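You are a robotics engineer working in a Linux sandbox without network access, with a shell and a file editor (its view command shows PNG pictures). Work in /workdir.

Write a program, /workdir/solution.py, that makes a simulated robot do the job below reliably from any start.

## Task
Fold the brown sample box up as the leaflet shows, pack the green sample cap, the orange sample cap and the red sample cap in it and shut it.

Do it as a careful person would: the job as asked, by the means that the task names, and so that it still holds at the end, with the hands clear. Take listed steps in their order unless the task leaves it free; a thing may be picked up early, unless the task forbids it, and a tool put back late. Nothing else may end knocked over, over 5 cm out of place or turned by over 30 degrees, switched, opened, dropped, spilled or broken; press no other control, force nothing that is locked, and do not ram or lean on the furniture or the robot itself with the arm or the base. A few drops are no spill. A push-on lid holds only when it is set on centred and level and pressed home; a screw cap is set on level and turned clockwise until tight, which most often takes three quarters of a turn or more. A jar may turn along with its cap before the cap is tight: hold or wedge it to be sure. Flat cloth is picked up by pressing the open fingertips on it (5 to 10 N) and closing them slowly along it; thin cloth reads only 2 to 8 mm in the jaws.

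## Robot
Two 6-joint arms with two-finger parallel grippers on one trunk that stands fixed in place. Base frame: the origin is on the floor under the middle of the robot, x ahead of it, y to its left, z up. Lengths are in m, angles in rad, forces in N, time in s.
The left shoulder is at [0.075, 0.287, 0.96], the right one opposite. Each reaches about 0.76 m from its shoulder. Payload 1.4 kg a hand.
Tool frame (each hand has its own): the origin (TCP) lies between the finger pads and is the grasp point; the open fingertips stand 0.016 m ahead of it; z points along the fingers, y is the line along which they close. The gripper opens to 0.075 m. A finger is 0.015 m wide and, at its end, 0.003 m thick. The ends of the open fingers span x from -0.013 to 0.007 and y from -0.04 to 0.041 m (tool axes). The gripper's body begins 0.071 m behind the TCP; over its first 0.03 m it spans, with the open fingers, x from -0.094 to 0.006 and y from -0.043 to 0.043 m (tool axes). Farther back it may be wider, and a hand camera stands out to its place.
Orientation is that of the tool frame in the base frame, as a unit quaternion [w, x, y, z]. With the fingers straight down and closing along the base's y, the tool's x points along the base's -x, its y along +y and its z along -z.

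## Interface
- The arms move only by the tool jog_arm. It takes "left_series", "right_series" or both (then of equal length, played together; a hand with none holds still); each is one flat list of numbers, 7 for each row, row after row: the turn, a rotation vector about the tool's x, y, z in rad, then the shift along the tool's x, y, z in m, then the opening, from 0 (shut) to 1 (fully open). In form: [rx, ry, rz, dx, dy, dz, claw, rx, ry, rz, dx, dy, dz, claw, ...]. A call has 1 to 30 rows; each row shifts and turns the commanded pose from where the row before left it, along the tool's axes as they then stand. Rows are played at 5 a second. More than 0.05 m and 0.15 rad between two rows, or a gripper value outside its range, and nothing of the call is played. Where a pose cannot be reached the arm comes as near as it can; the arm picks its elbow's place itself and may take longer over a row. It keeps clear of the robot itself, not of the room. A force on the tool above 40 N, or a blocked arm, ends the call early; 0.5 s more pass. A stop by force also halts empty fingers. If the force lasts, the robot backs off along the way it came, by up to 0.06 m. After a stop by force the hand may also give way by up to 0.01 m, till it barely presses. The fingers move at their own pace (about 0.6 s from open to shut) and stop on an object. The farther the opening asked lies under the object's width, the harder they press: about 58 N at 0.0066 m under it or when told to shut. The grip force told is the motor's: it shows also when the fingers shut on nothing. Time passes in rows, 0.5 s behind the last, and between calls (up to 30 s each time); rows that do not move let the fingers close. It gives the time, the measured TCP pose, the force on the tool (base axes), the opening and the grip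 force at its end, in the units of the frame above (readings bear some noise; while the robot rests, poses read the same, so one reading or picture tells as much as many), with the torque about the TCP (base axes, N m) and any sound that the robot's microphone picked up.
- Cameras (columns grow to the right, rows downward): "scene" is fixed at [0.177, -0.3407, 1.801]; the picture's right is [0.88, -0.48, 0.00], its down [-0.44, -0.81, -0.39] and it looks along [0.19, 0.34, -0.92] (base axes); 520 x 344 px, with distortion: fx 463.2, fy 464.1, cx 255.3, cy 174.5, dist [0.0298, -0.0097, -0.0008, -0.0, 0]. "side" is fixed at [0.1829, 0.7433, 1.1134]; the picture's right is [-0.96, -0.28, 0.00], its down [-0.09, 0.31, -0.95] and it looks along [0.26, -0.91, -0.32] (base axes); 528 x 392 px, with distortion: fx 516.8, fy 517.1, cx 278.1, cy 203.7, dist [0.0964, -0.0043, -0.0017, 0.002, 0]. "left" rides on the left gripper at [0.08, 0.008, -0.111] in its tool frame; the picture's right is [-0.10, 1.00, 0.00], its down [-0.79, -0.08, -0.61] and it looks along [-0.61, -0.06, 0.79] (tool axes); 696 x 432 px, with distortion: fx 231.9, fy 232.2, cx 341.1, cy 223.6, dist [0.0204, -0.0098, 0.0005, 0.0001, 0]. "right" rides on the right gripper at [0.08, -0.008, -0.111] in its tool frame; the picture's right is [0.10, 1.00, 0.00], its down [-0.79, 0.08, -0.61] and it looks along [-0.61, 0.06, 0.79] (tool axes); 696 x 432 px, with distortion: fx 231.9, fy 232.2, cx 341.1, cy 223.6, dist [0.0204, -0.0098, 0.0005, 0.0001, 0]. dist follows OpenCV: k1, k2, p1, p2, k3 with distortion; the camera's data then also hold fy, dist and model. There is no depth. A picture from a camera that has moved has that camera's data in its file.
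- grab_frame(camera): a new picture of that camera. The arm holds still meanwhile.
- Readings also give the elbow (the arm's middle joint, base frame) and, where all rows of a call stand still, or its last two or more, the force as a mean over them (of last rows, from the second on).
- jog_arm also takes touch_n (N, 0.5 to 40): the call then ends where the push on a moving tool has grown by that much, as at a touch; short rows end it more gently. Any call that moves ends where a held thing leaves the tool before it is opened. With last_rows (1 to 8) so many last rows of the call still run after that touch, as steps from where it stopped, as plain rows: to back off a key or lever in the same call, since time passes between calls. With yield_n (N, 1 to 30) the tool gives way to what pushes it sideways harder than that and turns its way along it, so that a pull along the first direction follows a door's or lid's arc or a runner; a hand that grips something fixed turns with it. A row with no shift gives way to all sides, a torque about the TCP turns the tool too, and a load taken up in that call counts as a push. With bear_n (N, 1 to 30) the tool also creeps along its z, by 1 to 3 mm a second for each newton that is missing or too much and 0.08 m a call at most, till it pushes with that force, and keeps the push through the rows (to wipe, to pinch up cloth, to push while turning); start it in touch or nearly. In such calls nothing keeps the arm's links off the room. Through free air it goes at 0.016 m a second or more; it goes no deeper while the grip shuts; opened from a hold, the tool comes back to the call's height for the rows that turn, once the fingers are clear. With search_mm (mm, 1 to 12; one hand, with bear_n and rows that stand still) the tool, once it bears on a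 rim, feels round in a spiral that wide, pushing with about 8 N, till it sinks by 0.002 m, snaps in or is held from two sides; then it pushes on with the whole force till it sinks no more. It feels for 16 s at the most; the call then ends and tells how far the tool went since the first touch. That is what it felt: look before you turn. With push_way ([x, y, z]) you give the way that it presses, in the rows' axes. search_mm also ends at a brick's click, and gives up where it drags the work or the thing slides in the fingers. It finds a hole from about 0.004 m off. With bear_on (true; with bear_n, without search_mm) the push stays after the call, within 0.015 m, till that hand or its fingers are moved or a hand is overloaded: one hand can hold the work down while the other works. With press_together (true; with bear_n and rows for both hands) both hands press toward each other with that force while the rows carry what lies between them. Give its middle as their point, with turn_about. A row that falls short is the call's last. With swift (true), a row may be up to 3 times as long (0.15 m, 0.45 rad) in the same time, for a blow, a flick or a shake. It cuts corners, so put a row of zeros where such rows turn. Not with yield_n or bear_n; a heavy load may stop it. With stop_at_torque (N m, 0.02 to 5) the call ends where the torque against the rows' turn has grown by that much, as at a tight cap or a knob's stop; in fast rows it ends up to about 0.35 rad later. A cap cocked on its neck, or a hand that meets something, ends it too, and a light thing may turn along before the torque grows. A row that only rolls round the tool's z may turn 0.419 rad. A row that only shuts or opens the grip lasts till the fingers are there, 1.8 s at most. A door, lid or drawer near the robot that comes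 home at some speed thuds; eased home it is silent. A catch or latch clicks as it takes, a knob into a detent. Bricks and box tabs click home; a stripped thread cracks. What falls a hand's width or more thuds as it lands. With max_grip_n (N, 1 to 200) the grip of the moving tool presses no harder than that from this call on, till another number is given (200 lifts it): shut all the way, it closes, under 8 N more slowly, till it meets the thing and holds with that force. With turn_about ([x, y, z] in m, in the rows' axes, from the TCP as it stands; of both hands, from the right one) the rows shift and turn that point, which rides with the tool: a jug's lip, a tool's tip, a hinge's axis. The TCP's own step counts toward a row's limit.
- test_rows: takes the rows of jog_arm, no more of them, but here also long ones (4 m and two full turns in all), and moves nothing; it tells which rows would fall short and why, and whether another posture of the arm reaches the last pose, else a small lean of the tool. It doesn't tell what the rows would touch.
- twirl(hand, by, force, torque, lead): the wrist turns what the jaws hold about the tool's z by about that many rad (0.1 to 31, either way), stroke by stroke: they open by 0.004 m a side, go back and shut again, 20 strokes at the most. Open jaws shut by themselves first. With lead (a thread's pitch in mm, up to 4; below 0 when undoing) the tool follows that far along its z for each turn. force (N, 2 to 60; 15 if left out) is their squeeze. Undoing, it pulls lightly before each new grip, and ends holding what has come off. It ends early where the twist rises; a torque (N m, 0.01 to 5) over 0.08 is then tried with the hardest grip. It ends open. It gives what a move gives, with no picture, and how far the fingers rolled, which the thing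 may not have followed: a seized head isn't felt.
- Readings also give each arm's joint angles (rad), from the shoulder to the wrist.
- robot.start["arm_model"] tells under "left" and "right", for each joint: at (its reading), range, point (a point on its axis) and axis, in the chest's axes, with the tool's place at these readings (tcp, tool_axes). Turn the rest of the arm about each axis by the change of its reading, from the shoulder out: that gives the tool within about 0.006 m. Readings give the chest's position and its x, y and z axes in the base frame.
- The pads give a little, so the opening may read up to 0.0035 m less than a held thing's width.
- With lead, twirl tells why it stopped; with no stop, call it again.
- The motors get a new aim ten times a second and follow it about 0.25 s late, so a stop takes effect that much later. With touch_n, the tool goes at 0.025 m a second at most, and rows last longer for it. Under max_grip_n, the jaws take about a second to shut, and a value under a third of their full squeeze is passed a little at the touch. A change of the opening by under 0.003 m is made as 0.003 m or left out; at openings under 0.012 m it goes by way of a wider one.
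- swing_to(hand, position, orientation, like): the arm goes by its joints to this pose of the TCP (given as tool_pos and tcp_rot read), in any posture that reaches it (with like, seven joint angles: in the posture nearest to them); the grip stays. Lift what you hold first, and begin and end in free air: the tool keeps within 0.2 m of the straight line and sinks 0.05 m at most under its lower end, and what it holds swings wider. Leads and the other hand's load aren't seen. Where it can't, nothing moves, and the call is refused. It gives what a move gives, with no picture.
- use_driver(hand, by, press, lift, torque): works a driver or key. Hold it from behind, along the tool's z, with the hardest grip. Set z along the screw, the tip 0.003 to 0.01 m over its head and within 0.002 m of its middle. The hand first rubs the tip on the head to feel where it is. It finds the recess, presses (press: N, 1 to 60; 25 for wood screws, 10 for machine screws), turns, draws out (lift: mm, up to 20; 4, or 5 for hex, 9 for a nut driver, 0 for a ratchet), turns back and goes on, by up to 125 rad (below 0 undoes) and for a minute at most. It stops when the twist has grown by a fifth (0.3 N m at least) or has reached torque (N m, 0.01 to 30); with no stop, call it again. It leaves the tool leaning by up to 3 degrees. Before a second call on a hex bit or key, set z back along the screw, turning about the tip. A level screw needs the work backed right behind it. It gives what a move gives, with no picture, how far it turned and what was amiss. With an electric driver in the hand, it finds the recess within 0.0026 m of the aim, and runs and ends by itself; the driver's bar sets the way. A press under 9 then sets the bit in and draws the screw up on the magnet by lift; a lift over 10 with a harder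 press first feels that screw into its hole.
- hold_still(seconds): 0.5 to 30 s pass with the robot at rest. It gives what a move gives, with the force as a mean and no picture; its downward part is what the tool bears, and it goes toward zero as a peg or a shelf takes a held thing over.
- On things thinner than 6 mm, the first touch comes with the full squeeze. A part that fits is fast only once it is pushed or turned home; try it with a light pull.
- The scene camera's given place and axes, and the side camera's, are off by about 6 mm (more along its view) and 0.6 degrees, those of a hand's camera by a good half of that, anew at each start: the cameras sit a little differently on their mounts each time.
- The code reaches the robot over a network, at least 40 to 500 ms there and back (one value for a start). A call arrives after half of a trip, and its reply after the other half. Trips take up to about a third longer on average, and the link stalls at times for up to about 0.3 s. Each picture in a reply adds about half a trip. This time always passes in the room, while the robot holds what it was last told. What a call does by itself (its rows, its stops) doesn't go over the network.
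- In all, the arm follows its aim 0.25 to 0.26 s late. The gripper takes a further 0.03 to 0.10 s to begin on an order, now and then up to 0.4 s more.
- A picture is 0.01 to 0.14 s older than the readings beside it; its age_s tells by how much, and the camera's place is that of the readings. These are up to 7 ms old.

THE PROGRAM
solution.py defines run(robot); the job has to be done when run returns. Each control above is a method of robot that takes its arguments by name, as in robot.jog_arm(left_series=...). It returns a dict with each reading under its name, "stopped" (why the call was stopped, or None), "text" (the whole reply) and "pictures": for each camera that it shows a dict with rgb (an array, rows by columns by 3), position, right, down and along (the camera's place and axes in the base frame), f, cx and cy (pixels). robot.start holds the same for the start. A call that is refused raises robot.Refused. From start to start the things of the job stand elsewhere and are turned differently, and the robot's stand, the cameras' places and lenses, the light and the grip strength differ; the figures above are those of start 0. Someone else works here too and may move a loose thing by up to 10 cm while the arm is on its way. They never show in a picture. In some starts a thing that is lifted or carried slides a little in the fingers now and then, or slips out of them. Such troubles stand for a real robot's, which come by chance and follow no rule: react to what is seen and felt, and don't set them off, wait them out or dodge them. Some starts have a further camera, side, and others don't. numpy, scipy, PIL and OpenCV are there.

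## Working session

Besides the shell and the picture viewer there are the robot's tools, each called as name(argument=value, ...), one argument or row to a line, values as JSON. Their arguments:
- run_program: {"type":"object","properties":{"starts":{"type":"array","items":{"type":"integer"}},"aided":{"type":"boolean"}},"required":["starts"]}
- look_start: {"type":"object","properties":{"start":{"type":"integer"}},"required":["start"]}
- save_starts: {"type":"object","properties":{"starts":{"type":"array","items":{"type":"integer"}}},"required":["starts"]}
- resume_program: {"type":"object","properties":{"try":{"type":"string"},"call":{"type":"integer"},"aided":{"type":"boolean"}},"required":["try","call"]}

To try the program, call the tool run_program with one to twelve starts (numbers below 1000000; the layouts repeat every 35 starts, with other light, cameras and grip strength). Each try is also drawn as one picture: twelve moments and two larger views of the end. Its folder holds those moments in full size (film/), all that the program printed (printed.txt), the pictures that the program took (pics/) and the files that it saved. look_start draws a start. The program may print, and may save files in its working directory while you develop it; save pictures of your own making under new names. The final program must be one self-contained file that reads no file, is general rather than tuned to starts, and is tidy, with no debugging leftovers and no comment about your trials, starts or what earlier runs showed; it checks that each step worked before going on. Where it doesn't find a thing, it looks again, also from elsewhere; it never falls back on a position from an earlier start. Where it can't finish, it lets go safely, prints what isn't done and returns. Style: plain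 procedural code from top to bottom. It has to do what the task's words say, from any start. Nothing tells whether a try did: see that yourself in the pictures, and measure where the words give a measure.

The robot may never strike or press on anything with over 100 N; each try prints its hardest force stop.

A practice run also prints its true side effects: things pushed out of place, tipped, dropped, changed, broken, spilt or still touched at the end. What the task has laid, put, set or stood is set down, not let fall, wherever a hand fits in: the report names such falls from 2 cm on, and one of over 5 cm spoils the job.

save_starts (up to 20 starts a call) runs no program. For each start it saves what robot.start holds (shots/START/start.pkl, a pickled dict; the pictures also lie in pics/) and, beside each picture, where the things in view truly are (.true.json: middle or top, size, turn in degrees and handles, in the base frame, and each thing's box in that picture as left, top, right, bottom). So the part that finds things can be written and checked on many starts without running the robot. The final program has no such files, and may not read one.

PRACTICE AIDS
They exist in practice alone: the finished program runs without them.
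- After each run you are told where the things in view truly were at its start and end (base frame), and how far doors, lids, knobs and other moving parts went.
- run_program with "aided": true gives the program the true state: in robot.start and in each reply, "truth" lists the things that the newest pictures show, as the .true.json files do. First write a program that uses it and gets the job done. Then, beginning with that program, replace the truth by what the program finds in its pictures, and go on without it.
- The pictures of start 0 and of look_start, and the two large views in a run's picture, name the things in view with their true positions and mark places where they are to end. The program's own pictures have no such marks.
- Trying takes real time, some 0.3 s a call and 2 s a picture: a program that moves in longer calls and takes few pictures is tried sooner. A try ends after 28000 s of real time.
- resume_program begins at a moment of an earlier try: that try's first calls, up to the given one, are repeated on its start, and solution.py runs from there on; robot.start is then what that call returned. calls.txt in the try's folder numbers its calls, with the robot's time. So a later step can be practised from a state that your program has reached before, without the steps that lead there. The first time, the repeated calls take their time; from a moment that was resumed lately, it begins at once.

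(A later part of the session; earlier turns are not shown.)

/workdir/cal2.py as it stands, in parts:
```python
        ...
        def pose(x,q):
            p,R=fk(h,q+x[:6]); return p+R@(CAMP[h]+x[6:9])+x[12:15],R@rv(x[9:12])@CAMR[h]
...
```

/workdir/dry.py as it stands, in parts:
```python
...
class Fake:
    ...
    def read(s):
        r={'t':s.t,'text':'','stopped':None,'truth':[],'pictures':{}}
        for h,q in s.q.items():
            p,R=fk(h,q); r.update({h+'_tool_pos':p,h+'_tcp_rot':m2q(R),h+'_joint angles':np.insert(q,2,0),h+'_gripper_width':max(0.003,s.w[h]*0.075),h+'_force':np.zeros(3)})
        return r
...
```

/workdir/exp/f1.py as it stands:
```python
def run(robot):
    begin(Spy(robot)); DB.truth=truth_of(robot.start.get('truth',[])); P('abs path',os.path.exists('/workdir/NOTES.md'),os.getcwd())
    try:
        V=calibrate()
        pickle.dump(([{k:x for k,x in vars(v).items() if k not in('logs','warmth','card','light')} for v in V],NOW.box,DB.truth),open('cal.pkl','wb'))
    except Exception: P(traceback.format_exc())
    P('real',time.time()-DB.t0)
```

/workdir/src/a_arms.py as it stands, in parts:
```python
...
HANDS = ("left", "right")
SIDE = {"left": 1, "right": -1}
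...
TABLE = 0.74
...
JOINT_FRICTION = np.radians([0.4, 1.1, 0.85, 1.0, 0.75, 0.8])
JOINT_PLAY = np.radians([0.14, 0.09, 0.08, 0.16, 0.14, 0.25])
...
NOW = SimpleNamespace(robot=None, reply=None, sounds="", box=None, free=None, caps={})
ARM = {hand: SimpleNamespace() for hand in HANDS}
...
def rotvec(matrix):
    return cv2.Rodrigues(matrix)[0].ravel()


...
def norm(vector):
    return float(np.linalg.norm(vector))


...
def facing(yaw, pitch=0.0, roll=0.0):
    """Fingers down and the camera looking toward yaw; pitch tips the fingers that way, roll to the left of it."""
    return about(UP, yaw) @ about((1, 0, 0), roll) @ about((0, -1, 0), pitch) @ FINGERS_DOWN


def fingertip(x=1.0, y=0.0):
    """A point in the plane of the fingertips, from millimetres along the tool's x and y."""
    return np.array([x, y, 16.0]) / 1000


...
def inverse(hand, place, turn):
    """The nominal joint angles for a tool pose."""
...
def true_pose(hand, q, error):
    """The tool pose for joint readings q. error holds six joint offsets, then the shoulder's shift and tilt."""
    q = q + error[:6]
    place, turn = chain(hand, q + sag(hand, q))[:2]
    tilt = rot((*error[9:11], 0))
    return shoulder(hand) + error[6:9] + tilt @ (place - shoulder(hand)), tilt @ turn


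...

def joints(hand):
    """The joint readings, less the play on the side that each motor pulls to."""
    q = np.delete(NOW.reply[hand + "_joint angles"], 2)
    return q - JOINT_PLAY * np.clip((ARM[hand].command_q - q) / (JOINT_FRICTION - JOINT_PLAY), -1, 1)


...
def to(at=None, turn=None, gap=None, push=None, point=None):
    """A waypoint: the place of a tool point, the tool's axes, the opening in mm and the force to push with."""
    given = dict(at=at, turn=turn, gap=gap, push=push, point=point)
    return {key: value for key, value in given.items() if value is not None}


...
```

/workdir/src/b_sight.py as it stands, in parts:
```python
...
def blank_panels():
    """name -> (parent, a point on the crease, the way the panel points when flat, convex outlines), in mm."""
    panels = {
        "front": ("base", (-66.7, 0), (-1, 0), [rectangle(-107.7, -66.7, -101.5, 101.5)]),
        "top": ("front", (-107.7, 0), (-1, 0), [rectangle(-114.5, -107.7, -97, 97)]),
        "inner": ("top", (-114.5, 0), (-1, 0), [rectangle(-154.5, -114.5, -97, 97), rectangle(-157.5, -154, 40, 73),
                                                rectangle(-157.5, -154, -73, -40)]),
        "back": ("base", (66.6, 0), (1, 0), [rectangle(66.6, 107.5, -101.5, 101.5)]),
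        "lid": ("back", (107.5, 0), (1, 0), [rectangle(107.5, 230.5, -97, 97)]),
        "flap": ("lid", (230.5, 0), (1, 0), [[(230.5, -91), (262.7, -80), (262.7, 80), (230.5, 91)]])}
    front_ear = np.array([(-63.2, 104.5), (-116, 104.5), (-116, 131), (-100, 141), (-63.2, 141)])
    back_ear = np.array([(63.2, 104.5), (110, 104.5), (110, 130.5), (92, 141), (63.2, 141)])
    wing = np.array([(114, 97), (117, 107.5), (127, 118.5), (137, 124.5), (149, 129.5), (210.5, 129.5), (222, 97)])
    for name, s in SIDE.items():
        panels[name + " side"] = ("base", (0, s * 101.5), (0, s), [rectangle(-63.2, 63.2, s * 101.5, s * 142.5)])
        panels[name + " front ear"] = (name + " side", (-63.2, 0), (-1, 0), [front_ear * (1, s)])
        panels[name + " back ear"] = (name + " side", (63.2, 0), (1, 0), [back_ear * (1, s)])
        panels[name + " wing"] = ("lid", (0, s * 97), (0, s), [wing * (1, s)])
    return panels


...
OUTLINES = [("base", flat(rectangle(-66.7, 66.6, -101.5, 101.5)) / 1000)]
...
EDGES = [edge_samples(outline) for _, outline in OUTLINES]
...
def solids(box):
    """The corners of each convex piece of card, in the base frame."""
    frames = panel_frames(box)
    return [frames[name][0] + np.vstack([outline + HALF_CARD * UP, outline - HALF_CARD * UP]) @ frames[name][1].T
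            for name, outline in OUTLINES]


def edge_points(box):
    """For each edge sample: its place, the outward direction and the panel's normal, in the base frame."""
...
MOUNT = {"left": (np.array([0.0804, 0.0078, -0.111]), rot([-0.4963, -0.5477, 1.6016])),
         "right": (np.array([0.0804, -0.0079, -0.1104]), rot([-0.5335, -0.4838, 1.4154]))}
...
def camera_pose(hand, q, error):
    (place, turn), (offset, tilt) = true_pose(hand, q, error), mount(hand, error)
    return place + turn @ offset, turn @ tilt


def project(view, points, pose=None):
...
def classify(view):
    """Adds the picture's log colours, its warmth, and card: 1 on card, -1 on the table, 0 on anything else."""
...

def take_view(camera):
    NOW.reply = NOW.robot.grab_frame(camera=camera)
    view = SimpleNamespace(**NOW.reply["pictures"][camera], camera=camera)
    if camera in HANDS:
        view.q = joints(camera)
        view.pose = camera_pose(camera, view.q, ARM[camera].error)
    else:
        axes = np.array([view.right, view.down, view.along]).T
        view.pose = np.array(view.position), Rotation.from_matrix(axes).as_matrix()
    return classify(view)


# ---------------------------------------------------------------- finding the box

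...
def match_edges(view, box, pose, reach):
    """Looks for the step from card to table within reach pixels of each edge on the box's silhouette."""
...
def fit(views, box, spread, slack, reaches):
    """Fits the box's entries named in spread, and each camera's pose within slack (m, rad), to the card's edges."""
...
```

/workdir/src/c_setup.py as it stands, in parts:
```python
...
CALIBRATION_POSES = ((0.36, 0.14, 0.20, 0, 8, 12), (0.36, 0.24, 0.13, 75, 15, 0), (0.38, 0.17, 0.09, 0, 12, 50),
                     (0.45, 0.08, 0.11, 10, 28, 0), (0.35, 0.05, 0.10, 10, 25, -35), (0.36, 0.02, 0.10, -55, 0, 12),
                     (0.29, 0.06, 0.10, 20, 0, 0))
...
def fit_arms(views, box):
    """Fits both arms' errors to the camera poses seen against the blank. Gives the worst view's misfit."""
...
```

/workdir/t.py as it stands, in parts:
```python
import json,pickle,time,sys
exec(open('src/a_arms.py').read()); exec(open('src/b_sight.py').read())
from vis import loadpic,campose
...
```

```bash
cd /workdir; for d in $(ls -d runs/* | tail -4); do echo "## $d"; ls -la --time-style=full-iso $d/out.txt | cut -c30-; grep -v '^calibrate\|^rest' $d/out.txt | cut -c1-200; done
```

```text
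## runs/058_start1
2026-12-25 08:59:15.319900184 +0000 runs/058_start1/out.txt
abs path True /workdir/runs/058_start1
Traceback (most recent call last):
  File "solution.py", line 777, in run
    V=calibrate()
  File "solution.py", line 669, in calibrate
    overview = [take_view(camera) for camera in ("scene", *HANDS)]
                ~~~~~~~~~^^^^^^^^
  File "solution.py", line 756, in take_view
    pickle.dump(dict({k:x for k,x in vars(v).items() if k not in('logs','warmth','card','light')},truth=dict(DB.truth),box=copy.deepcopy(NOW.box),t=NOW.reply['t'],off=DB.off),open(f'views/{DB.n:03d}.p
                                                                                                                                                    ~~~~~~~~~^^^^^
KeyError: 't'

real 4.545490026473999
## runs/058_start12
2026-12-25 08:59:15.203900180 +0000 runs/058_start12/out.txt
abs path True /workdir/runs/058_start12
Traceback (most recent call last):
  File "solution.py", line 777, in run
    V=calibrate()
  File "solution.py", line 669, in calibrate
    overview = [take_view(camera) for camera in ("scene", *HANDS)]
                ~~~~~~~~~^^^^^^^^
  File "solution.py", line 756, in take_view
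    pickle.dump(dict({k:x for k,x in vars(v).items() if k not in('logs','warmth','card','light')},truth=dict(DB.truth),box=copy.deepcopy(NOW.box),t=NOW.reply['t'],off=DB.off),open(f'views/{DB.n:03d}.p
                                                                                                                                                    ~~~~~~~~~^^^^^
KeyError: 't'

real 3.6038577556610107
## runs/058_start29
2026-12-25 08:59:13.483900117 +0000 runs/058_start29/out.txt
abs path True /workdir/runs/058_start29
Traceback (most recent call last):
  File "solution.py", line 777, in run
    V=calibrate()
  File "solution.py", line 669, in calibrate
    overview = [take_view(camera) for camera in ("scene", *HANDS)]
                ~~~~~~~~~^^^^^^^^
  File "solution.py", line 756, in take_view
    pickle.dump(dict({k:x for k,x in vars(v).items() if k not in('logs','warmth','card','light')},truth=dict(DB.truth),box=copy.deepcopy(NOW.box),t=NOW.reply['t'],off=DB.off),open(f'views/{DB.n:03d}.p
                                                                                                                                                    ~~~~~~~~~^^^^^
KeyError: 't'

real 3.4287569522857666
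## runs/058_start7
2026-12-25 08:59:15.215900180 +0000 runs/058_start7/out.txt
abs path True /workdir/runs/058_start7
Traceback (most recent call last):
  File "solution.py", line 777, in run
    V=calibrate()
  File "solution.py", line 669, in calibrate
    overview = [take_view(camera) for camera in ("scene", *HANDS)]
                ~~~~~~~~~^^^^^^^^
  File "solution.py", line 756, in take_view
    pickle.dump(dict({k:x for k,x in vars(v).items() if k not in('logs','warmth','card','light')},truth=dict(DB.truth),box=copy.deepcopy(NOW.box),t=NOW.reply['t'],off=DB.off),open(f'views/{DB.n:03d}.p
                                                                                                                                                    ~~~~~~~~~^^^^^
KeyError: 't'

real 3.5545523166656494
```

```bash
cd /workdir; python3 - <<'E'
s=open('src/b_sight.py').read()
a=s.index('def take_view'); b=s.index('# ---------------------------------------------------------------- finding the box')
s=s[:a]+'''def take_view(camera):
    """A new picture with the camera's true pose. A hand camera's given pose tells the joint readings for it."""
    view = SimpleNamespace(**NOW.robot.grab_frame(camera=camera)["pictures"][camera], camera=camera)
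    axes = Rotation.from_matrix(np.array([view.right, view.down, view.along]).T).as_matrix()
    view.pose = np.array(view.position), axes
    if camera in HANDS:
        turn = axes @ MOUNT[camera][1].T
        view.q = less_play(camera, inverse(camera, view.position - turn @ MOUNT[camera][0], turn))
        view.pose = camera_pose(camera, view.q, ARM[camera].error)
    return classify(view)


'''+s[b:]
open('src/b_sight.py','w').write(s)
s=open('src/a_arms.py').read()
s=s.replace('''def joints(hand):
    """The joint readings, less the play on the side that each motor pulls to."""
    q = np.delete(NOW.reply[hand + "_joint angles"], 2)
    return q - JOINT_PLAY * np.clip((ARM[hand].command_q - q) / (JOINT_FRICTION - JOINT_PLAY), -1, 1)
''','''def less_play(hand, q):
    """Joint readings, less the play on the side that each motor pulls to."""
    return q - JOINT_PLAY * np.clip((ARM[hand].command_q - q) / (JOINT_FRICTION - JOINT_PLAY), -1, 1)


def joints(hand):
    return less_play(hand, np.delete(NOW.reply[hand + "_joint angles"], 2))
''')
open('src/a_arms.py','w').write(s)
E
cat > b.sh <<'E'
#!/bin/bash
cd /workdir; cat src/[a-z]_*.py src/dbg.py "$@" > solution.py; python3 -m pyflakes solution.py 2>/dev/null | head; python3 -c "compile(open('solution.py').read(),'s','exec')"
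E
chmod +x b.sh; ./b.sh exp/f1.py
```

```text
(no output)
```

run_program(
  starts=[1,7,12,29],
  aided=true,
)

```text
start 1: the program ran to its end; ended at 65 s after 36 calls; force stops 0; side effects: none; picture: runs/059_start1/film.png
truly, at the start (base frame, m): brown sample box middle [0.289, -0.057, 0.741], turned -52.0 degrees; sample cap middle [0.25, 0.273, 0.753], turned -121.0 degrees; brown sample box inside top [0.29, -0.056, 0.743], turned -52.0 degrees; sample cap middle [0.534, -0.185, 0.753], turned -130.0 degrees; sample cap middle [0.391, -0.27, 0.753], turned 176.0 degrees; brown sample box left back ear middle [0.282, 0.093, 0.741], turned to 0.0 degrees (shut 90.0, open 0.0); brown sample box left lid wing middle [0.355, 0.138, 0.741], turned to 0.0 degrees (shut 90.0, open 0.0); brown sample box back wall middle [0.358, -0.003, 0.741], turned to -0.0 degrees (shut 90.0, open 0.0); brown sample box left side middle [0.214, 0.039, 0.741], turned to 0.0 degrees (shut 90.0, open 0.0); brown sample box lid middle [0.422, 0.048, 0.741], turned to -0.0 degrees (shut 90.0, open 0.0); brown sample box lid flap middle [0.483, 0.096, 0.741], turned to 0.0 degrees (shut 90.0, open 0.0); brown sample box right front ear middle [0.294, -0.207, 0.741], turned to 0.0 degrees (shut 90.0, open 0.0); brown sample box right side middle [0.364, -0.153, 0.741], turned to 0.0 degrees (shut 90.0, open 0.0); brown sample box left front ear middle [0.144, -0.016, 0.741], turned to -0.0 degrees (shut 90.0, open 0.0); brown sample box right lid wing middle [0.493, -0.039, 0.741], turned to 0.0 degrees (shut 90.0, open 0.0); brown sample box front wall middle [0.22, -0.111, 0.741], turned to -0.0 degrees (shut 90.0, open 0.0)
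truly, at the end (base frame, m): brown sample box middle [0.289, -0.057, 0.741], turned -52.0 degrees; sample cap middle [0.25, 0.273, 0.753], turned -121.0 degrees; brown sample box inside top [0.29, -0.056, 0.743], turned -52.0 degrees; sample cap middle [0.534, -0.185, 0.753], turned -130.0 degrees; sample cap middle [0.391, -0.27, 0.753], turned 176.0 degrees; brown sample box right front ear middle [0.294, -0.207, 0.741], turned to 0.0 degrees (shut 90.0, open 0.0); brown sample box right side middle [0.364, -0.153, 0.741], turned to 0.0 degrees (shut 90.0, open 0.0); brown sample box left lid wing middle [0.355, 0.138, 0.741], turned to 0.0 degrees (shut 90.0, open 0.0); brown sample box inner wall middle [0.183, -0.14, 0.741], turned to -0.0 degrees (shut 90.0, open 0.0); brown sample box wall top middle [0.202, -0.125, 0.741], turned to -0.0 degrees (shut 90.0, open 0.0); brown sample box front wall middle [0.22, -0.111, 0.741], turned to -0.0 degrees (shut 90.0, open 0.0); brown sample box left back ear middle [0.282, 0.093, 0.741], turned to 0.0 degrees (shut 90.0, open 0.0); brown sample box right back ear middle [0.432, -0.099, 0.741], turned to 0.0 degrees (shut 90.0, open 0.0); brown sample box left side middle [0.214, 0.039, 0.741], turned to 0.0 degrees (shut 90.0, open 0.0); brown sample box lid middle [0.422, 0.048, 0.741], turned to -0.0 degrees (shut 90.0, open 0.0); brown sample box lid flap middle [0.483, 0.096, 0.741], turned to 0.0 degrees (shut 90.0, open 0.0)
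truly, parts that move: brown sample box left back ear turns from 90 (shut) to 0 (open) degrees: 0 at the start, 0 to 0 on the way, 0 at the end; brown sample box left lid wing turns from 90 (shut) to 0 (open) degrees: 0 at the start, 0 to 0 on the way, 0 at the end; brown sample box back wall turns from 90 (shut) to 0 (open) degrees: -0 at the start, -0 to -0 on the way, -0 at the end; brown sample box left side turns from 90 (shut) to 0 (open) degrees: 0 at the start, 0 to 0 on the way, 0 at the end; brown sample box lid turns from 90 (shut) to 0 (open) degrees: -0 at the start, -0 to -0 on the way, -0 at the end; brown sample box lid flap turns from 90 (shut) to 0 (open) degrees: 0 at the start, 0 to 0 on the way, 0 at the end; brown sample box right front ear turns from 90 (shut) to 0 (open) degrees: 0 at the start, 0 to 0 on the way, 0 at the end; brown sample box right side turns from 90 (shut) to 0 (open) degrees: 0 at the start, 0 to 0 on the way, 0 at the end

start 7: the program ran to its end; ended at 60 s after 36 calls; force stops 0; side effects: none; picture: runs/059_start7/film.png
truly, at the start (base frame, m): brown sample box middle [0.503, 0.077, 0.741], turned -170.0 degrees; sample cap middle [0.505, 0.373, 0.753], turned 50.0 degrees; brown sample box inside top [0.503, 0.075, 0.743], turned -170.0 degrees; sample cap middle [0.359, -0.161, 0.753], turned 62.0 degrees; sample cap middle [0.453, -0.267, 0.753], turned 53.0 degrees; brown sample box right front ear middle [0.368, 0.144, 0.741], turned to -0.0 degrees (shut 90.0, open 0.0); brown sample box right lid wing middle [0.421, -0.111, 0.741], turned to 0.0 degrees (shut 90.0, open 0.0); brown sample box right back ear middle [0.397, -0.029, 0.741], turned to 0.0 degrees (shut 90.0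, open 0.0); brown sample box right side middle [0.382, 0.057, 0.741], turned to 0.0 degrees (shut 90.0, open 0.0); brown sample box inner wall middle [0.48, 0.21, 0.741], turned to 0.0 degrees (shut 90.0, open 0.0); brown sample box wall top middle [0.484, 0.187, 0.741], turned to -0.0 degrees (shut 90.0, open 0.0); brown sample box front wall middle [0.488, 0.163, 0.741], turned to -0.0 degrees (shut 90.0, open 0.0); brown sample box lid middle [0.531, -0.09, 0.741], turned to -0.0 degrees (shut 90.0, open 0.0); brown sample box back wall middle [0.517, -0.009, 0.741], turned to -0.0 degrees (shut 90.0, open 0.0); brown sample box lid flap middle [0.544, -0.166, 0.741], turned to 0.0 degrees (shut 90.0, open 0.0); brown sample box left front ear middle [0.608, 0.185, 0.741], turned to -0.0 degrees (shut 90.0, open 0.0)
truly, at the end (base frame, m): brown sample box middle [0.503, 0.077, 0.741], turned -170.0 degrees; sample cap middle [0.505, 0.373, 0.753], turned 50.0 degrees; brown sample box inside top [0.503, 0.075, 0.743], turned -170.0 degrees; sample cap middle [0.359, -0.161, 0.753], turned 62.0 degrees; sample cap middle [0.453, -0.267, 0.753], turned 53.0 degrees; brown sample box right front ear middle [0.368, 0.144, 0.741], turned to -0.0 degrees (shut 90.0, open 0.0); brown sample box inner wall middle [0.48, 0.21, 0.741], turned to 0.0 degrees (shut 90.0, open 0.0); brown sample box wall top middle [0.484, 0.187, 0.741], turned to -0.0 degrees (shut 90.0, open 0.0); brown sample box right lid wing middle [0.421, -0.111, 0.741], turned to 0.0 degrees (shut 90.0, open 0.0); brown sample box front wall middle [0.488, 0.163, 0.741], turned to -0.0 degrees (shut 90.0, open 0.0); brown sample box right side middle [0.382, 0.057, 0.741], turned to 0.0 degrees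 (shut 90.0, open 0.0); brown sample box right back ear middle [0.397, -0.029, 0.741], turned to 0.0 degrees (shut 90.0, open 0.0); brown sample box lid flap middle [0.544, -0.166, 0.741], turned to 0.0 degrees (shut 90.0, open 0.0); brown sample box lid middle [0.531, -0.09, 0.741], turned to -0.0 degrees (shut 90.0, open 0.0); brown sample box left front ear middle [0.608, 0.185, 0.741], turned to -0.0 degrees (shut 90.0, open 0.0); brown sample box back wall middle [0.517, -0.009, 0.741], turned to -0.0 degrees (shut 90.0, open 0.0)
truly, parts that move: brown sample box right front ear turns from 90 (shut) to 0 (open) degrees: -0 at the start, -0 to -0 on the way, -0 at the end; brown sample box right lid wing turns from 90 (shut) to 0 (open) degrees: 0 at the start, 0 to 0 on the way, 0 at the end; brown sample box right back ear turns from 90 (shut) to 0 (open) degrees: 0 at the start, 0 to 0 on the way, 0 at the end; brown sample box right side turns from 90 (shut) to 0 (open) degrees: 0 at the start, 0 to 0 on the way, 0 at the end; brown sample box inner wall turns from 90 (shut) to 0 (open) degrees: 0 at the start, 0 to 0 on the way, 0 at the end; brown sample box wall top turns from 90 (shut) to 0 (open) degrees: -0 at the start, -0 to -0 on the way, -0 at the end; brown sample box front wall turns from 90 (shut) to 0 (open) degrees: -0 at the start, -0 to -0 on the way, -0 at the end; brown sample box lid turns from 90 (shut) to 0 (open) degrees: -0 at the start, -0 to -0 on the way, -0 at the end

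start 12: the program ran to its end; ended at 77 s after 36 calls; force stops 0; side effects: none; picture: runs/059_start12/film.png
truly, at the start (base frame, m): brown sample box middle [0.417, 0.109, 0.741], turned -107.0 degrees; sample cap middle [0.418, 0.438, 0.753], turned -21.0 degrees; brown sample box inside top [0.419, 0.109, 0.743], turned -107.0 degrees; sample cap middle [0.362, -0.093, 0.753], turned 27.0 degrees; sample cap middle [0.46, -0.112, 0.753], turned -33.0 degrees; brown sample box right side middle [0.381, -0.007, 0.741], turned to 0.0 degrees (shut 90.0, open 0.0); brown sample box right front ear middle [0.296, 0.019, 0.741], turned to 0.0 degrees (shut 90.0, open 0.0); brown sample box right back ear middle [0.464, -0.033, 0.741], turned to 0.0 degrees (shut 90.0, open 0.0); brown sample box left front ear middle [0.369, 0.252, 0.741], turned to 0.0 degrees (shut 90.0, open 0.0); brown sample box inner wall middle [0.289, 0.149, 0.741], turned to 0.0 degrees (shut 90.0, open 0.0); brown sample box wall top middle [0.311, 0.143, 0.741], turned to -0.0 degrees (shut 90.0, open 0.0); brown sample box front wall middle [0.334, 0.135, 0.741], turned to -0.0 degrees (shut 90.0, open 0.0); brown sample box left side middle [0.453, 0.226, 0.741], turned to 0.0 degrees (shut 90.0, open 0.0); brown sample box right lid wing middle [0.548, -0.049, 0.741], turned to 0.0 degrees (shut 90.0, open 0.0); brown sample box back wall middle [0.5, 0.084, 0.741], turned to -0.0 degrees (shut 90.0, open 0.0); brown sample box left back ear middle [0.536, 0.2, 0.741], turned to 0.0 degrees (shut 90.0, open 0.0)
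truly, at the end (base frame, m): brown sample box middle [0.417, 0.109, 0.741], turned -107.0 degrees; sample cap middle [0.418, 0.438, 0.753], turned -21.0 degrees; brown sample box inside top [0.419, 0.109, 0.743], turned -107.0 degrees; sample cap middle [0.362, -0.093, 0.753], turned 27.0 degrees; sample cap middle [0.46, -0.112, 0.753], turned -33.0 degrees; brown sample box left front ear middle [0.369, 0.252, 0.741], turned to 0.0 degrees (shut 90.0, open 0.0); brown sample box inner wall middle [0.289, 0.149, 0.741], turned to 0.0 degrees (shut 90.0, open 0.0); brown sample box wall top middle [0.311, 0.143, 0.741], turned to -0.0 degrees (shut 90.0, open 0.0); brown sample box front wall middle [0.334, 0.135, 0.741], turned to -0.0 degrees (shut 90.0, open 0.0); brown sample box left side middle [0.453, 0.226, 0.741], turned to 0.0 degrees (shut 90.0, open 0.0); brown sample box left back ear middle [0.536, 0.2, 0.741], turned to 0.0 degrees (shut 90.0, open 0.0); brown sample box right front ear middle [0.296, 0.019, 0.741], turned to 0.0 degrees (shut 90.0, open 0.0); brown sample box back wall middle [0.5, 0.084, 0.741], turned to -0.0 degrees (shut 90.0, open 0.0); brown sample box right side middle [0.381, -0.007, 0.741], turned to 0.0 degrees (shut 90.0, open 0.0); brown sample box right back ear middle [0.464, -0.033, 0.741], turned to 0.0 degrees (shut 90.0, open 0.0); brown sample box left lid wing middle [0.615, 0.165, 0.741], turned to 0.0 degrees (shut 90.0, open 0.0)
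truly, parts that move: brown sample box right side turns from 90 (shut) to 0 (open) degrees: 0 at the start, 0 to 0 on the way, 0 at the end; brown sample box right front ear turns from 90 (shut) to 0 (open) degrees: 0 at the start, 0 to 0 on the way, 0 at the end; brown sample box right back ear turns from 90 (shut) to 0 (open) degrees: 0 at the start, 0 to 0 on the way, 0 at the end; brown sample box left front ear turns from 90 (shut) to 0 (open) degrees: 0 at the start, 0 to 0 on the way, 0 at the end; brown sample box inner wall turns from 90 (shut) to 0 (open) degrees: 0 at the start, 0 to 0 on the way, 0 at the end; brown sample box wall top turns from 90 (shut) to 0 (open) degrees: -0 at the start, -0 to -0 on the way, -0 at the end; brown sample box front wall turns from 90 (shut) to 0 (open) degrees: -0 at the start, -0 to -0 on the way, -0 at the end; brown sample box left side turns from 90 (shut) to 0 (open) degrees: 0 at the start, 0 to 0 on the way, 0 at the end

start 29: the program ran to its end; ended at 67 s after 36 calls; force stops 0; side effects: none; picture: runs/059_start29/film.png
truly, at the start (base frame, m): brown sample box middle [0.469, -0.087, 0.741], turned -51.0 degrees; sample cap middle [0.485, 0.221, 0.753], turned 63.0 degrees; brown sample box inside top [0.47, -0.086, 0.743], turned -51.0 degrees; sample cap middle [0.321, -0.296, 0.753], turned 168.0 degrees; sample cap middle [0.43, -0.386, 0.753], turned 135.0 degrees; brown sample box left front ear middle [0.323, -0.048, 0.741], turned to 0.0 degrees (shut 90.0, open 0.0); brown sample box left side middle [0.392, 0.008, 0.741], turned to 0.0 degrees (shut 90.0, open 0.0); brown sample box inner wall middle [0.364, -0.171, 0.741], turned to 0.0 degrees (shut 90.0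, open 0.0); brown sample box wall top middle [0.382, -0.157, 0.741], turned to -0.0 degrees (shut 90.0, open 0.0); brown sample box left back ear middle [0.46, 0.062, 0.741], turned to 0.0 degrees (shut 90.0, open 0.0); brown sample box front wall middle [0.401, -0.142, 0.741], turned to -0.0 degrees (shut 90.0, open 0.0); brown sample box right front ear middle [0.476, -0.238, 0.741], turned to 0.0 degrees (shut 90.0, open 0.0); brown sample box left lid wing middle [0.532, 0.108, 0.741], turned to 0.0 degrees (shut 90.0, open 0.0); brown sample box right side middle [0.545, -0.182, 0.741], turned to 0.0 degrees (shut 90.0, open 0.0); brown sample box back wall middle [0.537, -0.032, 0.741], turned to -0.0 degrees (shut 90.0, open 0.0); brown sample box lid middle [0.601, 0.019, 0.741], turned to -0.0 degrees (shut 90.0, open 0.0)
truly, at the end (base frame, m): brown sample box middle [0.469, -0.087, 0.741], turned -51.0 degrees; sample cap middle [0.485, 0.221, 0.753], turned 63.0 degrees; brown sample box inside top [0.47, -0.086, 0.743], turned -51.0 degrees; sample cap middle [0.321, -0.296, 0.753], turned 168.0 degrees; sample cap middle [0.43, -0.386, 0.753], turned 135.0 degrees; brown sample box inner wall middle [0.364, -0.171, 0.741], turned to 0.0 degrees (shut 90.0, open 0.0); brown sample box wall top middle [0.382, -0.157, 0.741], turned to -0.0 degrees (shut 90.0, open 0.0); brown sample box front wall middle [0.401, -0.142, 0.741], turned to -0.0 degrees (shut 90.0, open 0.0); brown sample box right front ear middle [0.476, -0.238, 0.741], turned to 0.0 degrees (shut 90.0, open 0.0); brown sample box left front ear middle [0.323, -0.048, 0.741], turned to 0.0 degrees (shut 90.0, open 0.0); brown sample box right side middle [0.545, -0.182, 0.741], turned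 to 0.0 degrees (shut 90.0, open 0.0); leaflet middle [0.554, 0.5, 0.873], turned -90.0 degrees; brown sample box left back ear middle [0.46, 0.062, 0.741], turned to 0.0 degrees (shut 90.0, open 0.0); brown sample box left lid wing middle [0.532, 0.108, 0.741], turned to 0.0 degrees (shut 90.0, open 0.0); brown sample box left side middle [0.392, 0.008, 0.741], turned to 0.0 degrees (shut 90.0, open 0.0); brown sample box back wall middle [0.537, -0.032, 0.741], turned to -0.0 degrees (shut 90.0, open 0.0)
truly, parts that move: brown sample box left front ear turns from 90 (shut) to 0 (open) degrees: 0 at the start, 0 to 0 on the way, 0 at the end; brown sample box left side turns from 90 (shut) to 0 (open) degrees: 0 at the start, 0 to 0 on the way, 0 at the end; brown sample box inner wall turns from 90 (shut) to 0 (open) degrees: 0 at the start, 0 to 0 on the way, 0 at the end; brown sample box wall top turns from 90 (shut) to 0 (open) degrees: -0 at the start, -0 to -0 on the way, -0 at the end; brown sample box left back ear turns from 90 (shut) to 0 (open) degrees: 0 at the start, 0 to 0 on the way, 0 at the end; brown sample box front wall turns from 90 (shut) to 0 (open) degrees: -0 at the start, -0 to -0 on the way, -0 at the end; brown sample box right front ear turns from 90 (shut) to 0 (open) degrees: 0 at the start, 0 to 0 on the way, 0 at the end; brown sample box left lid wing turns from 90 (shut) to 0 (open) degrees: 0 at the start, 0 to 0 on the way, 0 at the end
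```

```bash
cd /workdir; for d in $(ls -d runs/* | tail -4); do echo "## $d"; grep -v '^calibrate\|^rest' $d/out.txt | cut -c1-200; done
```

```text
## runs/059_start1
abs path True /workdir/runs/059_start1
sight left True [-11.  -10.9  -2.3] [-1.77 -2.78  5.46] [274.1 201.2 403.  190. ]
fit_arms 1 0.07 off [ 8.3  7.1 -1. ] 0.1s
sight left True [-35.2   0.9  -3.8] [-0.98 -1.07  3.91] [274.3 201.  403.  190. ]
sight left True [-32.5  -4.3  -2. ] [-0.85 -0.83  4.39] [275.3 201.  406.8 179.2]
sight left True [-17.5  -3.2  -2.4] [0.06 0.15 4.49] [274.1 201.2 403.  190. ]
sight left True [-14.2  -7.4 -10. ] [-0.15 -0.52  4.69] [273.9 201.2 403.  190.2]
sight left True [-8.2 -1.9 -2.9] [-0.3   0.19  4.23] [274.3 201.2 403.1 190. ]
sight left True [-17.5  -5.7  -7.5] [-0.44 -0.22  4.17] [274.1 201.2 403.1 189.8]
sight right True [24.5 -7.3  9.3] [-0.03  5.32  3.02] [280.4 187.2 402.7 197.8]
fit_arms 8 1.01 off [-1.5 -6.2 -2.7] 0.7s
sight right True [42.5 16.3  1.4] [-0.39  0.24  6.76] [280.5 187.2 402.7 197.8]
sight right True [33.1  7.5  0.3] [ 0.48 -0.3   6.27] [280.4 187.2 402.6 198. ]
sight right True [17.1  5.1 -3.8] [ 0.22 -0.31  6.7 ] [276.8 187.2 402.7 198. ]
sight right True [11.3 -4.  -2.3] [-0.85 -0.3   6.01] [280.8 187.5 402.8 197.8]
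sight right True [ 2.   3.9 -3.5] [-0.42 -0.28  6.09] [280.4 187.2 402.6 197.8]
sight right True [17.1 -2.2 -1.2] [-0.7   0.14  6.5 ] [280.6 187.2 402.6 197.8]
fit_arms 14 1.16 off [-4.8 -8.6 -3. ] 1.3s
   left [ 1.9  1.1  0.5 -4.4 -1.8  0.7] [-3.7  1.4  3.4] [-0.2 -1.2] [-1.   0.5  4.4] [-0.44 -0.06 -0.05]
   right [-3.4  1.2  0.7  4.1 -2.   0.6] [ 4.2 -1.  -2. ] [ 0.1 -1.2] [ 0.3 -1.  -3.3] [-0.23  0.2  -0.07]
   rms at tcp [0.55 1.04 1.29 0.3  0.24 0.29] max [1.32 2.26 2.88 0.65 0.59 0.5 ]
real 103.55065989494324
## runs/059_start12
abs path True /workdir/runs/059_start12
sight left True [ 8.2 13.   2.9] [ 1.02 -0.43 -3.23] [280.9 197.5 404.4 186.8]
fit_arms 1 0.03 off [0.5 5.8 1.9] 0.1s
sight left True [14.7 10.6 -3.1] [-1.19 -0.26 -3.18] [280.8 197.5 404.2 186.8]
sight left True [ 9.6 13.4 -3. ] [-0.92 -1.53 -2.19] [281.  197.8 404.3 186.8]
sight left True [ 6.8 15.7 -2.1] [ 0.7   0.19 -2.88] [281.1 197.5 404.2 186.8]
sight left True [ 3.5 18.4 -0.5] [ 1.31  1.28 -2.12] [280.9 197.8 404.1 186.8]
sight left True [ 1.4 14.  -3.4] [ 0.35  0.21 -2.71] [280.9 197.8 404.1 187. ]
sight left True [ 9.8 15.9 -1.9] [ 0.03  0.65 -2.83] [280.9 197.8 404.3 186.8]
sight right True [11.  11.8 -0.7] [-1.07  1.4  -0.88] [275.5 187.2 405.1 198.5]
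fit_arms 8 1.29 off [-3.  -1.7 -0.5] 0.9s
sight right True [ 3.3 15.2 -0.2] [ 0.23 -0.47 -0.12] [275.6 187.  405.1 198.5]
sight right True [11.  14.9 -1.6] [ 0.7  -0.06  0.04] [275.6 187.2 405.1 198.5]
sight right True [ 7.4 13.6 -1.2] [-0.27 -0.26 -0.23] [275.5 187.2 405.  198.5]
sight right True [11.5 12.4 -1.7] [-0.66 -0.37 -0.27] [275.6 187.2 405.1 198.5]
sight right True [ 9.7 13.1 -0.6] [-0.37  0.23 -0.12] [275.4 187.5 388.  186. ]
sight right True [ 9.2 13.7 -0.8] [-0.47 -0.25  0.04] [271.1 177.5 405.1 198.5]
fit_arms 14 1.29 off [-3.7 -3.4 -0.6] 1.2s
   left [ 0.6  1.5 -0.1  0.3 -0.4 -2.5] [-0.9 -0.4  0.3] [-0.  -1.4] [ 0.7 -0.8 -1.5] [-0.07 -0.18  0.13]
   right [-0.6  0.9  0.7  1.3  0.2 -0.2] [ 1.3  1.  -0.7] [ 0.5 -1.2] [-2.7  1.4  3.8] [ 0.27 -0.08  0.03]
   rms at tcp [1.62 0.81 0.89 0.17 0.11 0.17] max [3.37 1.97 2.12 0.4  0.24 0.41]
real 119.75958704948425
## runs/059_start29
abs path True /workdir/runs/059_start29
sight left True [-7.4  1.5  4.1] [-2.43  2.42  1.57] [280.5 197.8 421.  177.5]
fit_arms 1 0.08 off [  6.2 -11.4   1. ] 0.2s
sight left True [-7.5 11.   2.8] [ 0.25 -0.09  1.94] [280.4 198.  405.  187.5]
sight left True [-21.2  10.3  -8. ] [-0.38 -0.78  2.3 ] [280.3 198.  405.1 187.5]
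sight left True [-11.3  13.1  -6. ] [ 0.74 -0.09  1.94] [280.4 198.  404.9 187.5]
sight left True [-5.6  3.5  0.3] [1.32 0.75 2.28] [280.4 198.  405.2 187.5]
sight left True [-8.5 -3.6 -0.3] [ 0.56 -0.01  1.98] [280.4 197.8 405.  187.5]
sight left True [-4.8 10.5  4.5] [0.37 0.06 1.88] [280.4 198.  405.  187.5]
sight right True [ 17.4 -11.3   8.5] [-0.05  4.91  1.27] [283.1 187.5 408.4 198.5]
fit_arms 8 1.23 off [-12.9  -4.   -0.2] 0.8s
sight right True [33.5 -0.9 -0.5] [ 0.41 -0.38  3.8 ] [283.2 187.5 408.3 198.5]
sight right True [29.8 -6.9  0.3] [ 0.48 -0.27  3.81] [282.9 184.8 408.3 198.5]
sight right True [19.1 -3.8 -2. ] [0.11 0.16 3.67] [283.1 187.8 408.3 198.5]
sight right True [16.6 -8.9 -1.2] [-0.1   0.58  2.86] [283.2 187.5 408.4 198.5]
sight right True [11.6 -5.7 -2.6] [0.08 0.47 3.5 ] [283.2 187.5 408.  198.5]
sight right True [20.8 -9.5 -0.8] [-0.23  0.57  3.61] [283.2 187.5 408.3 198.5]
fit_arms 14 1.22 off [-15.1  -4.4  -0.5] 1.4s
   left [-0.5  0.3  1.5  1.  -3.8 -2.2] [-0.7  2.1 -0.3] [-0.2 -1.1] [-0.1 -1.  -0.5] [-0.06  0.05 -0.07]
   right [-1.5  0.4  0.5  3.7 -2.5  1.1] [ 1.5 -1.7 -0.6] [-0.2 -0.6] [-0.7 -1.9 -1.1] [0.35 0.13 0.1 ]
   rms at tcp [0.78 0.98 1.28 0.14 0.13 0.18] max [1.72 2.66 2.72 0.32 0.24 0.39]
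real 105.31536507606506
## runs/059_start7
abs path True /workdir/runs/059_start7
sight left True [-14.3  -7.9   1.1] [-0.1   0.92  5.28] [273.9 203.8 397.9 193.8]
fit_arms 1 0.03 off [-2.5 -0.6 -1.4] 0.1s
sight left True [-18.9  -5.6  -1.1] [-0.27  0.21  3.27] [  nan   nan 398.  193.8]
sight left True [-12.6  -9.9   3.7] [-0.46  1.52  3.21] [273.8 204.  398.1 193.8]
sight left True [-10.  -10.   -3.3] [-0.74 -0.32  3.73] [273.8 204.  397.9 194. ]
sight left True [ -6.6 -11.1  -7.2] [-0.67 -1.57  3.18] [273.8 203.8 398.1 194. ]
sight left True [-0.5 -7.  -1.9] [-0.16  0.17  3.62] [273.9 204.  383.2 185.8]
sight left True [ -8.6 -12.1  -3.2] [ 0.29 -0.44  3.47] [273.7 204.  398.  193.5]
sight right True [ 3.5 -1.9 -0.6] [-0.48 -2.2   1.33] [279.4 183.8 406.5 195. ]
fit_arms 8 1.08 off [1.8 1.6 0.9] 0.8s
sight right True [ 4.7 -3.4 -0.4] [0.31 0.2  2.2 ] [279.4 184.    nan   nan]
sight right True [-1.8 -4.4  1.1] [0.65 0.38 1.83] [  nan   nan 406.4 195.2]
sight right True [-5.6 -4.1 -1.2] [-0.09 -0.    1.66] [279.4 183.8 406.4 195.2]
sight right True [-7.3 -9.6 -4.2] [-0.25 -0.65  1.64] [279.6 184.  406.5 195.5]
sight right True [-10.1  -6.8  -2.3] [-0.18 -0.01  1.75] [279.5 184.  406.5 195.2]
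sight right False [-9.1 -7.9 -4.7] [-0.4  -0.95  1.64] [279.5 184.  406.5 195. ]
fit_arms 13 1.24 off [1.5 2.  0.7] 1.3s
   left [-0.6  0.6  0.   0.5 -0.3  2.8] [ 0.3  0.8 -0.7] [-0.2 -0.7] [2.6 3.  1.8] [-0.21 -0.04 -0.13]
   right [ 0.7  1.   0.6 -2.3  0.8  0.7] [-0.6 -0.7  3.2] [ 0.1 -1.3] [-3.  -0.5  0.5] [ 0.14 -0.12  0.07]
   rms at tcp [0.58 0.42 0.79 0.08 0.11 0.23] max [1.38 1.26 1.58 0.16 0.27 0.55]
real 96.52238821983337
```

```bash
cd /workdir; cat > ld.py <<'E'
import glob,sys,pickle,os
src=''.join(open(f).read() for f in sorted(glob.glob('/workdir/src/[a-z]_*.py')))
exec(src); np.set_printoptions(precision=4, suppress=True, linewidth=250)
def mkview(d): return classify(SimpleNamespace(**d))
def overlay(v,box,pose=None,k=2):
    im=cv2.resize(v.rgb[:,:,::-1],None,fx=k,fy=k,interpolation=cv2.INTER_CUBIC).copy(); pose=pose or v.pose
    m=match_edges(v,box,pose,3)
    for s in solids(box):
        px=project(v,s,pose); n=len(px)//2
        cv2.polylines(im,[np.int32((px[:n]+.5)*k*8-4)],True,(255,0,0),1,cv2.LINE_AA,shift=3)
    for p in m.pixels: cv2.circle(im,tuple(np.int32((p+.5)*k*8-4)),8,(0,0,255),-1,shift=3)
    return im
E
cat > t.py <<'E'
exec(open('ld.py').read())
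R=[];E={}
for d in sorted(glob.glob('runs/059*')):
    V,box,T=pickle.load(open(d+'/cal.pkl','rb')); V=[mkview(v) for v in V[3:]]
    for v in V:
        r=fit([v],box,{},(0.015,0.06),(4,3,3)); p,Rm=r.poses[0]; w=rotvec(Rm@v.pose[1].T)
        k=int(np.argmin([norm(v.pose[0]-v.pose[1]@MOUNT[v.camera][1].T@(MOUNT[v.camera][0]-fingertip())-[x,SIDE[v.camera]*y,TABLE+h]) for x,y,h,*_ in CALIBRATION_POSES]))
        tcp=v.pose[0]-v.pose[1]@MOUNT[v.camera][1].T@MOUNT[v.camera][0]; s=SIDE[v.camera]
        R.append((k,np.r_[(p-v.pose[0]+np.cross(w,tcp-p))*1e3*[1,s,1],np.degrees(w)*[s,1,s]],r.hits,r.share))
        m=match_edges(v,box,r.poses[0],3); pl,out,nr=edge_points(box); P0=pl[m.index]+m.faces*nr[m.index]
        e=((m.pixels-project(v,P0,r.poses[0]))*m.across).sum(1); g=((project(v,P0+0.001*out[m.index],r.poses[0])-project(v,P0,r.poses[0]))*m.across).sum(1)
        S=np.vstack(EDGES); own=np.concatenate([[n]*len(x) for (n,_),x in zip(OUTLINES,EDGES)])
        for i,a,b,f in zip(m.index,e,g,m.faces[:,0]):
            if b>0.6: E.setdefault((own[i].replace('left ','').replace('right ',''),round(S[i,1,0],1),round(abs(S[i,1,1]),1)),[]).append((a/b,f>0))
for k in range(7):
    X=np.array([r[1] for r in R if r[0]==k]); print(k,np.round(X.mean(0),2),np.round(X.std(0),2),[r[2] for r in R if r[0]==k])
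for k,v in sorted(E.items()):
    v=np.array(v); print(str(k[0]),k[1],k[2],len(v),'top',np.round(np.median(v[v[:,1]>0,0]),2),'bottom',np.round(np.median(v[v[:,1]==0,0]),2))
cv2.imwrite('v/m.png',np.vstack([overlay(V[i],box)[:520] for i in (2,6)]))
E
python3 t.py 2>/dev/null
```

```text
0 [ 0.3  -0.34  1.31  0.16  0.08  0.15] [0.35 1.   0.35 0.16 0.11 0.07] [154, 149, 165, 201, 225, 209, 207, 236]
1 [-0.3  -0.34  1.14  0.11 -0.04 -0.32] [1.28 0.57 0.64 0.15 0.14 0.19] [140, 139, 191, 117, 207, 193, 198, 204]
2 [ 0.41  0.07 -0.09 -0.05  0.04  0.01] [0.8  0.37 0.6  0.07 0.09 0.13] [137, 138, 135, 145, 238, 192, 203, 218]
3 [-0.38  0.22 -0.59 -0.07 -0.04  0.09] [0.78 0.63 0.68 0.2  0.22 0.1 ] [101, 99, 131, 134, 167, 158, 188, 230]
4 [ 0.48 -0.02 -0.02 -0.09 -0.02  0.09] [0.4  0.34 0.72 0.08 0.14 0.14] [111, 106, 139, 123, 190, 177, 208, 208]
5 [-0.25  0.04 -0.15  0.03  0.04  0.06] [0.36 0.62 0.63 0.09 0.09 0.09] [119, 119, 163, 119, 151, 160, 184, 171]
6 [ 0.37  0.56  0.56  0.04  0.09 -0.21] [0.6  1.07 1.4  0.12 0.09 0.09] [150, 109, 157, 124, 69, 149, 114]
back 1.0 0.0 1 top nan bottom -0.11
back ear 0.0 1.0 210 top -0.14 bottom -0.26
back ear 0.5 0.9 140 top -0.08 bottom -0.23
back ear 1.0 0.0 125 top 0.12 bottom 0.17
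flap 0.3 0.9 138 top 0.07 bottom 0.12
flap 1.0 0.0 250 top -0.08 bottom -0.06
front -1.0 0.0 1 top 2.47 bottom nan
front ear -1.0 0.0 220 top 0.77 bottom 0.86
front ear -0.5 0.8 104 top -0.15 bottom -0.52
front ear 0.0 1.0 253 top -0.03 bottom -0.1
inner -1.0 0.0 649 top -0.04 bottom -0.03
inner 0.0 1.0 189 top 0.11 bottom 0.24
lid 0.0 1.0 28 top 0.42 bottom 0.25
lid 1.0 0.0 9 top 0.13 bottom 0.11
side -1.0 0.0 1 top 0.66 bottom nan
side 0.0 1.0 1081 top 0.02 bottom 0.06
side 1.0 0.0 1 top 0.07 bottom nan
top 0.0 1.0 2 top nan bottom 1.75
wing -1.0 0.3 4 top 1.49 bottom 1.35
wing -0.7 0.7 51 top 0.13 bottom 0.11
wing -0.5 0.9 73 top -0.18 bottom -0.74
wing -0.4 0.9 69 top -0.02 bottom -0.09
wing -0.0 1.0 396 top 0.09 bottom 0.13
wing 0.9 0.3 120 top 0.07 bottom 0.25
```

View /workdir/v/m.png

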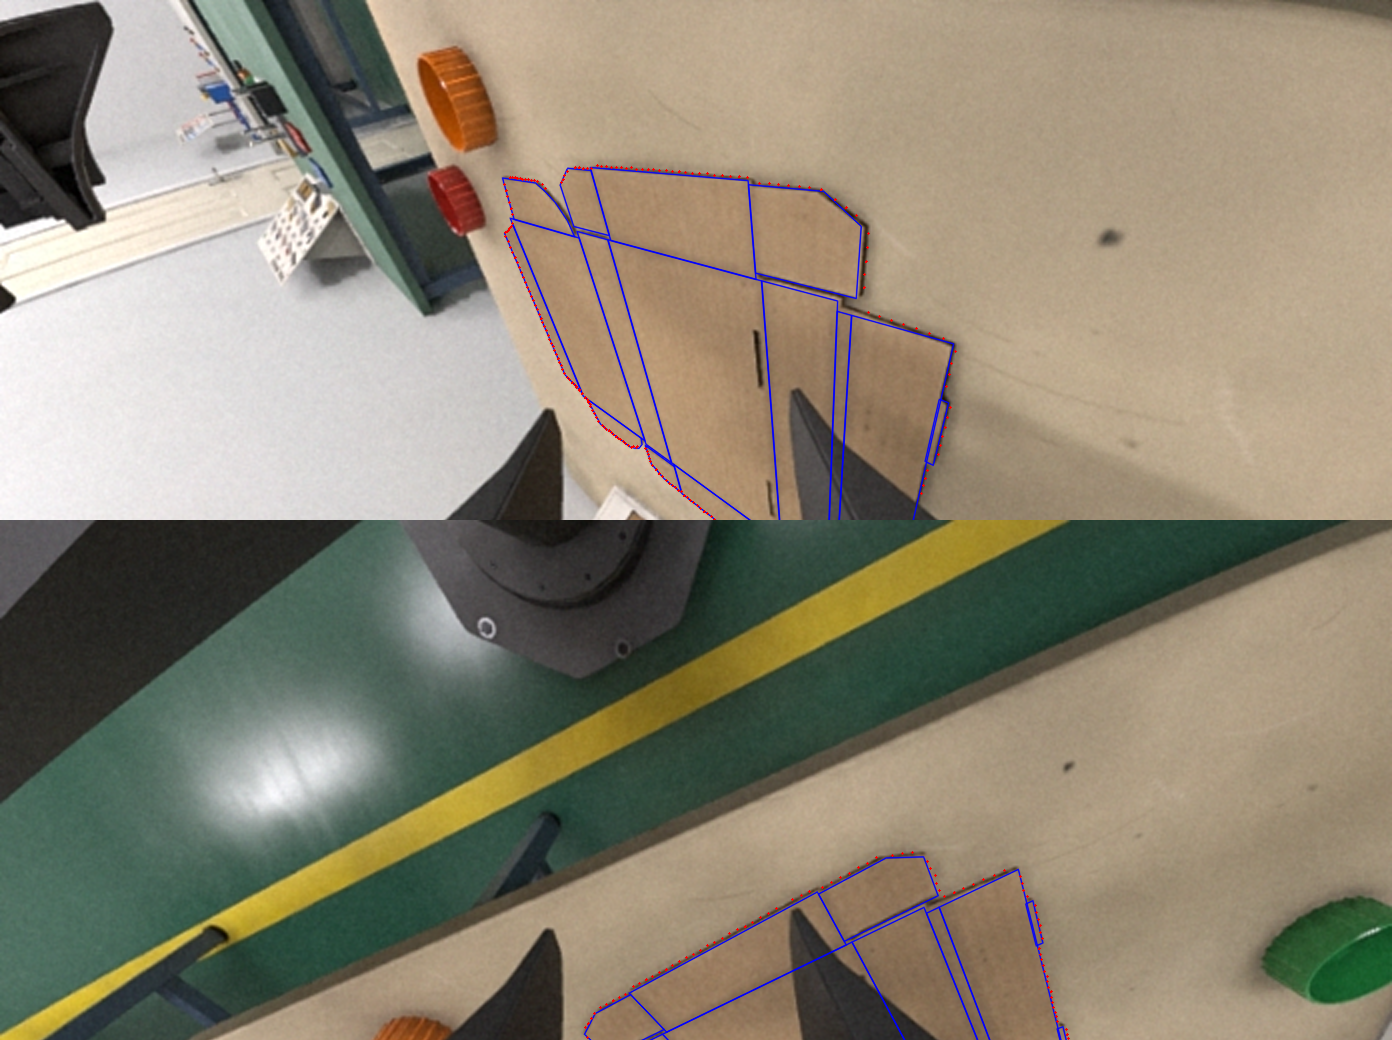

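```bash
cd /workdir; sed -i 's/(-63.2, 104.5), (-116, 104.5), (-116, 131), (-100, 141)/(-63.2, 104.5), (-116.8, 104.5), (-116.8, 130.2), (-100, 141)/' src/b_sight.py; cat > t.py <<'E'
exec(open('ld.py').read())
aim_here=lambda h:None
DS=[]
for d in sorted(glob.glob('runs/059*')):
    V,box,T=pickle.load(open(d+'/cal.pkl','rb')); DS.append(([mkview(v) for v in V[3:]],box))
_ls=least_squares
def least_squares(*a,**k):
    global COST; r=_ls(*a,**k); COST=r.cost; return r
_me=match_edges
def match_edges(*a):
    m=_me(*a); m.pixels=m.pixels+BIAS*m.across; return m
E0=[e.copy() for e in EDGES]
for k,BIAS in ((1,0),(0.995,0),(1.005,0),(1,0.3),(1,-0.3),(0.995,-0.3),(1.005,0.3)):
    for e,e0 in zip(EDGES,E0): e[:,0]=e0[:,0]*k
    C=[];Z=[];S=[]
    for V,box in DS:
        W=[SimpleNamespace(**vars(v)) for v in V]
        for v in W: r=fit([v],box,{},(0.015,0.06),(4,3,3)); v.seen,v.doubt=r.poses[0],r.doubt*2; S.append(r.share)
        fit_arms(W,box); C.append(COST); Z.append([true_pose(h,inverse(h,np.array([.38,.1*SIDE[h],.756]),facing(0,10)),ARM[h].error)[0][2]*1e3-756 for h in HANDS])
    print(k,BIAS,np.round(C,1),round(sum(C),1),np.round(np.ravel(Z),1),round(np.mean(S),3))
E
python3 t.py
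```

```text
1 0 [28.7 21.7 24.1 21.6] 96.0 [ 3.2 -2.7 -0.3 -0.3  0.2 -1.3  0.1  2.2] 0.982
0.995 0 [30.8 23.6 25.2 24.5] 104.2 [ 2.8 -3.2 -0.8 -0.9 -0.3 -1.8 -0.3  1.7] 0.983
1.005 0 [29.8 21.6 25.8 19.9] 97.1 [ 3.7 -2.3  0.2  0.1  0.6 -1.   0.6  2.6] 0.979
1 0.3 [34.4 24.9 24.5 25.4] 109.1 [ 3.  -2.8 -0.7 -0.1  0.4 -1.7 -0.1  2. ] 0.973
1 -0.3 [33.  26.2 30.2 23.8] 113.2 [ 3.3 -2.5 -0.1 -0.6 -0.1 -1.2  0.4  2.2] 0.973
0.995 -0.3 [33.  25.  28.2 24.5] 110.7 [ 2.8 -2.9 -0.7 -1.1 -0.5 -1.6 -0.1  1.8] 0.978
1.005 0.3 [34.1 22.1 23.4 21.2] 100.8 [ 3.5 -2.3 -0.2  0.4  0.8 -1.2  0.4  2.4] 0.968
```

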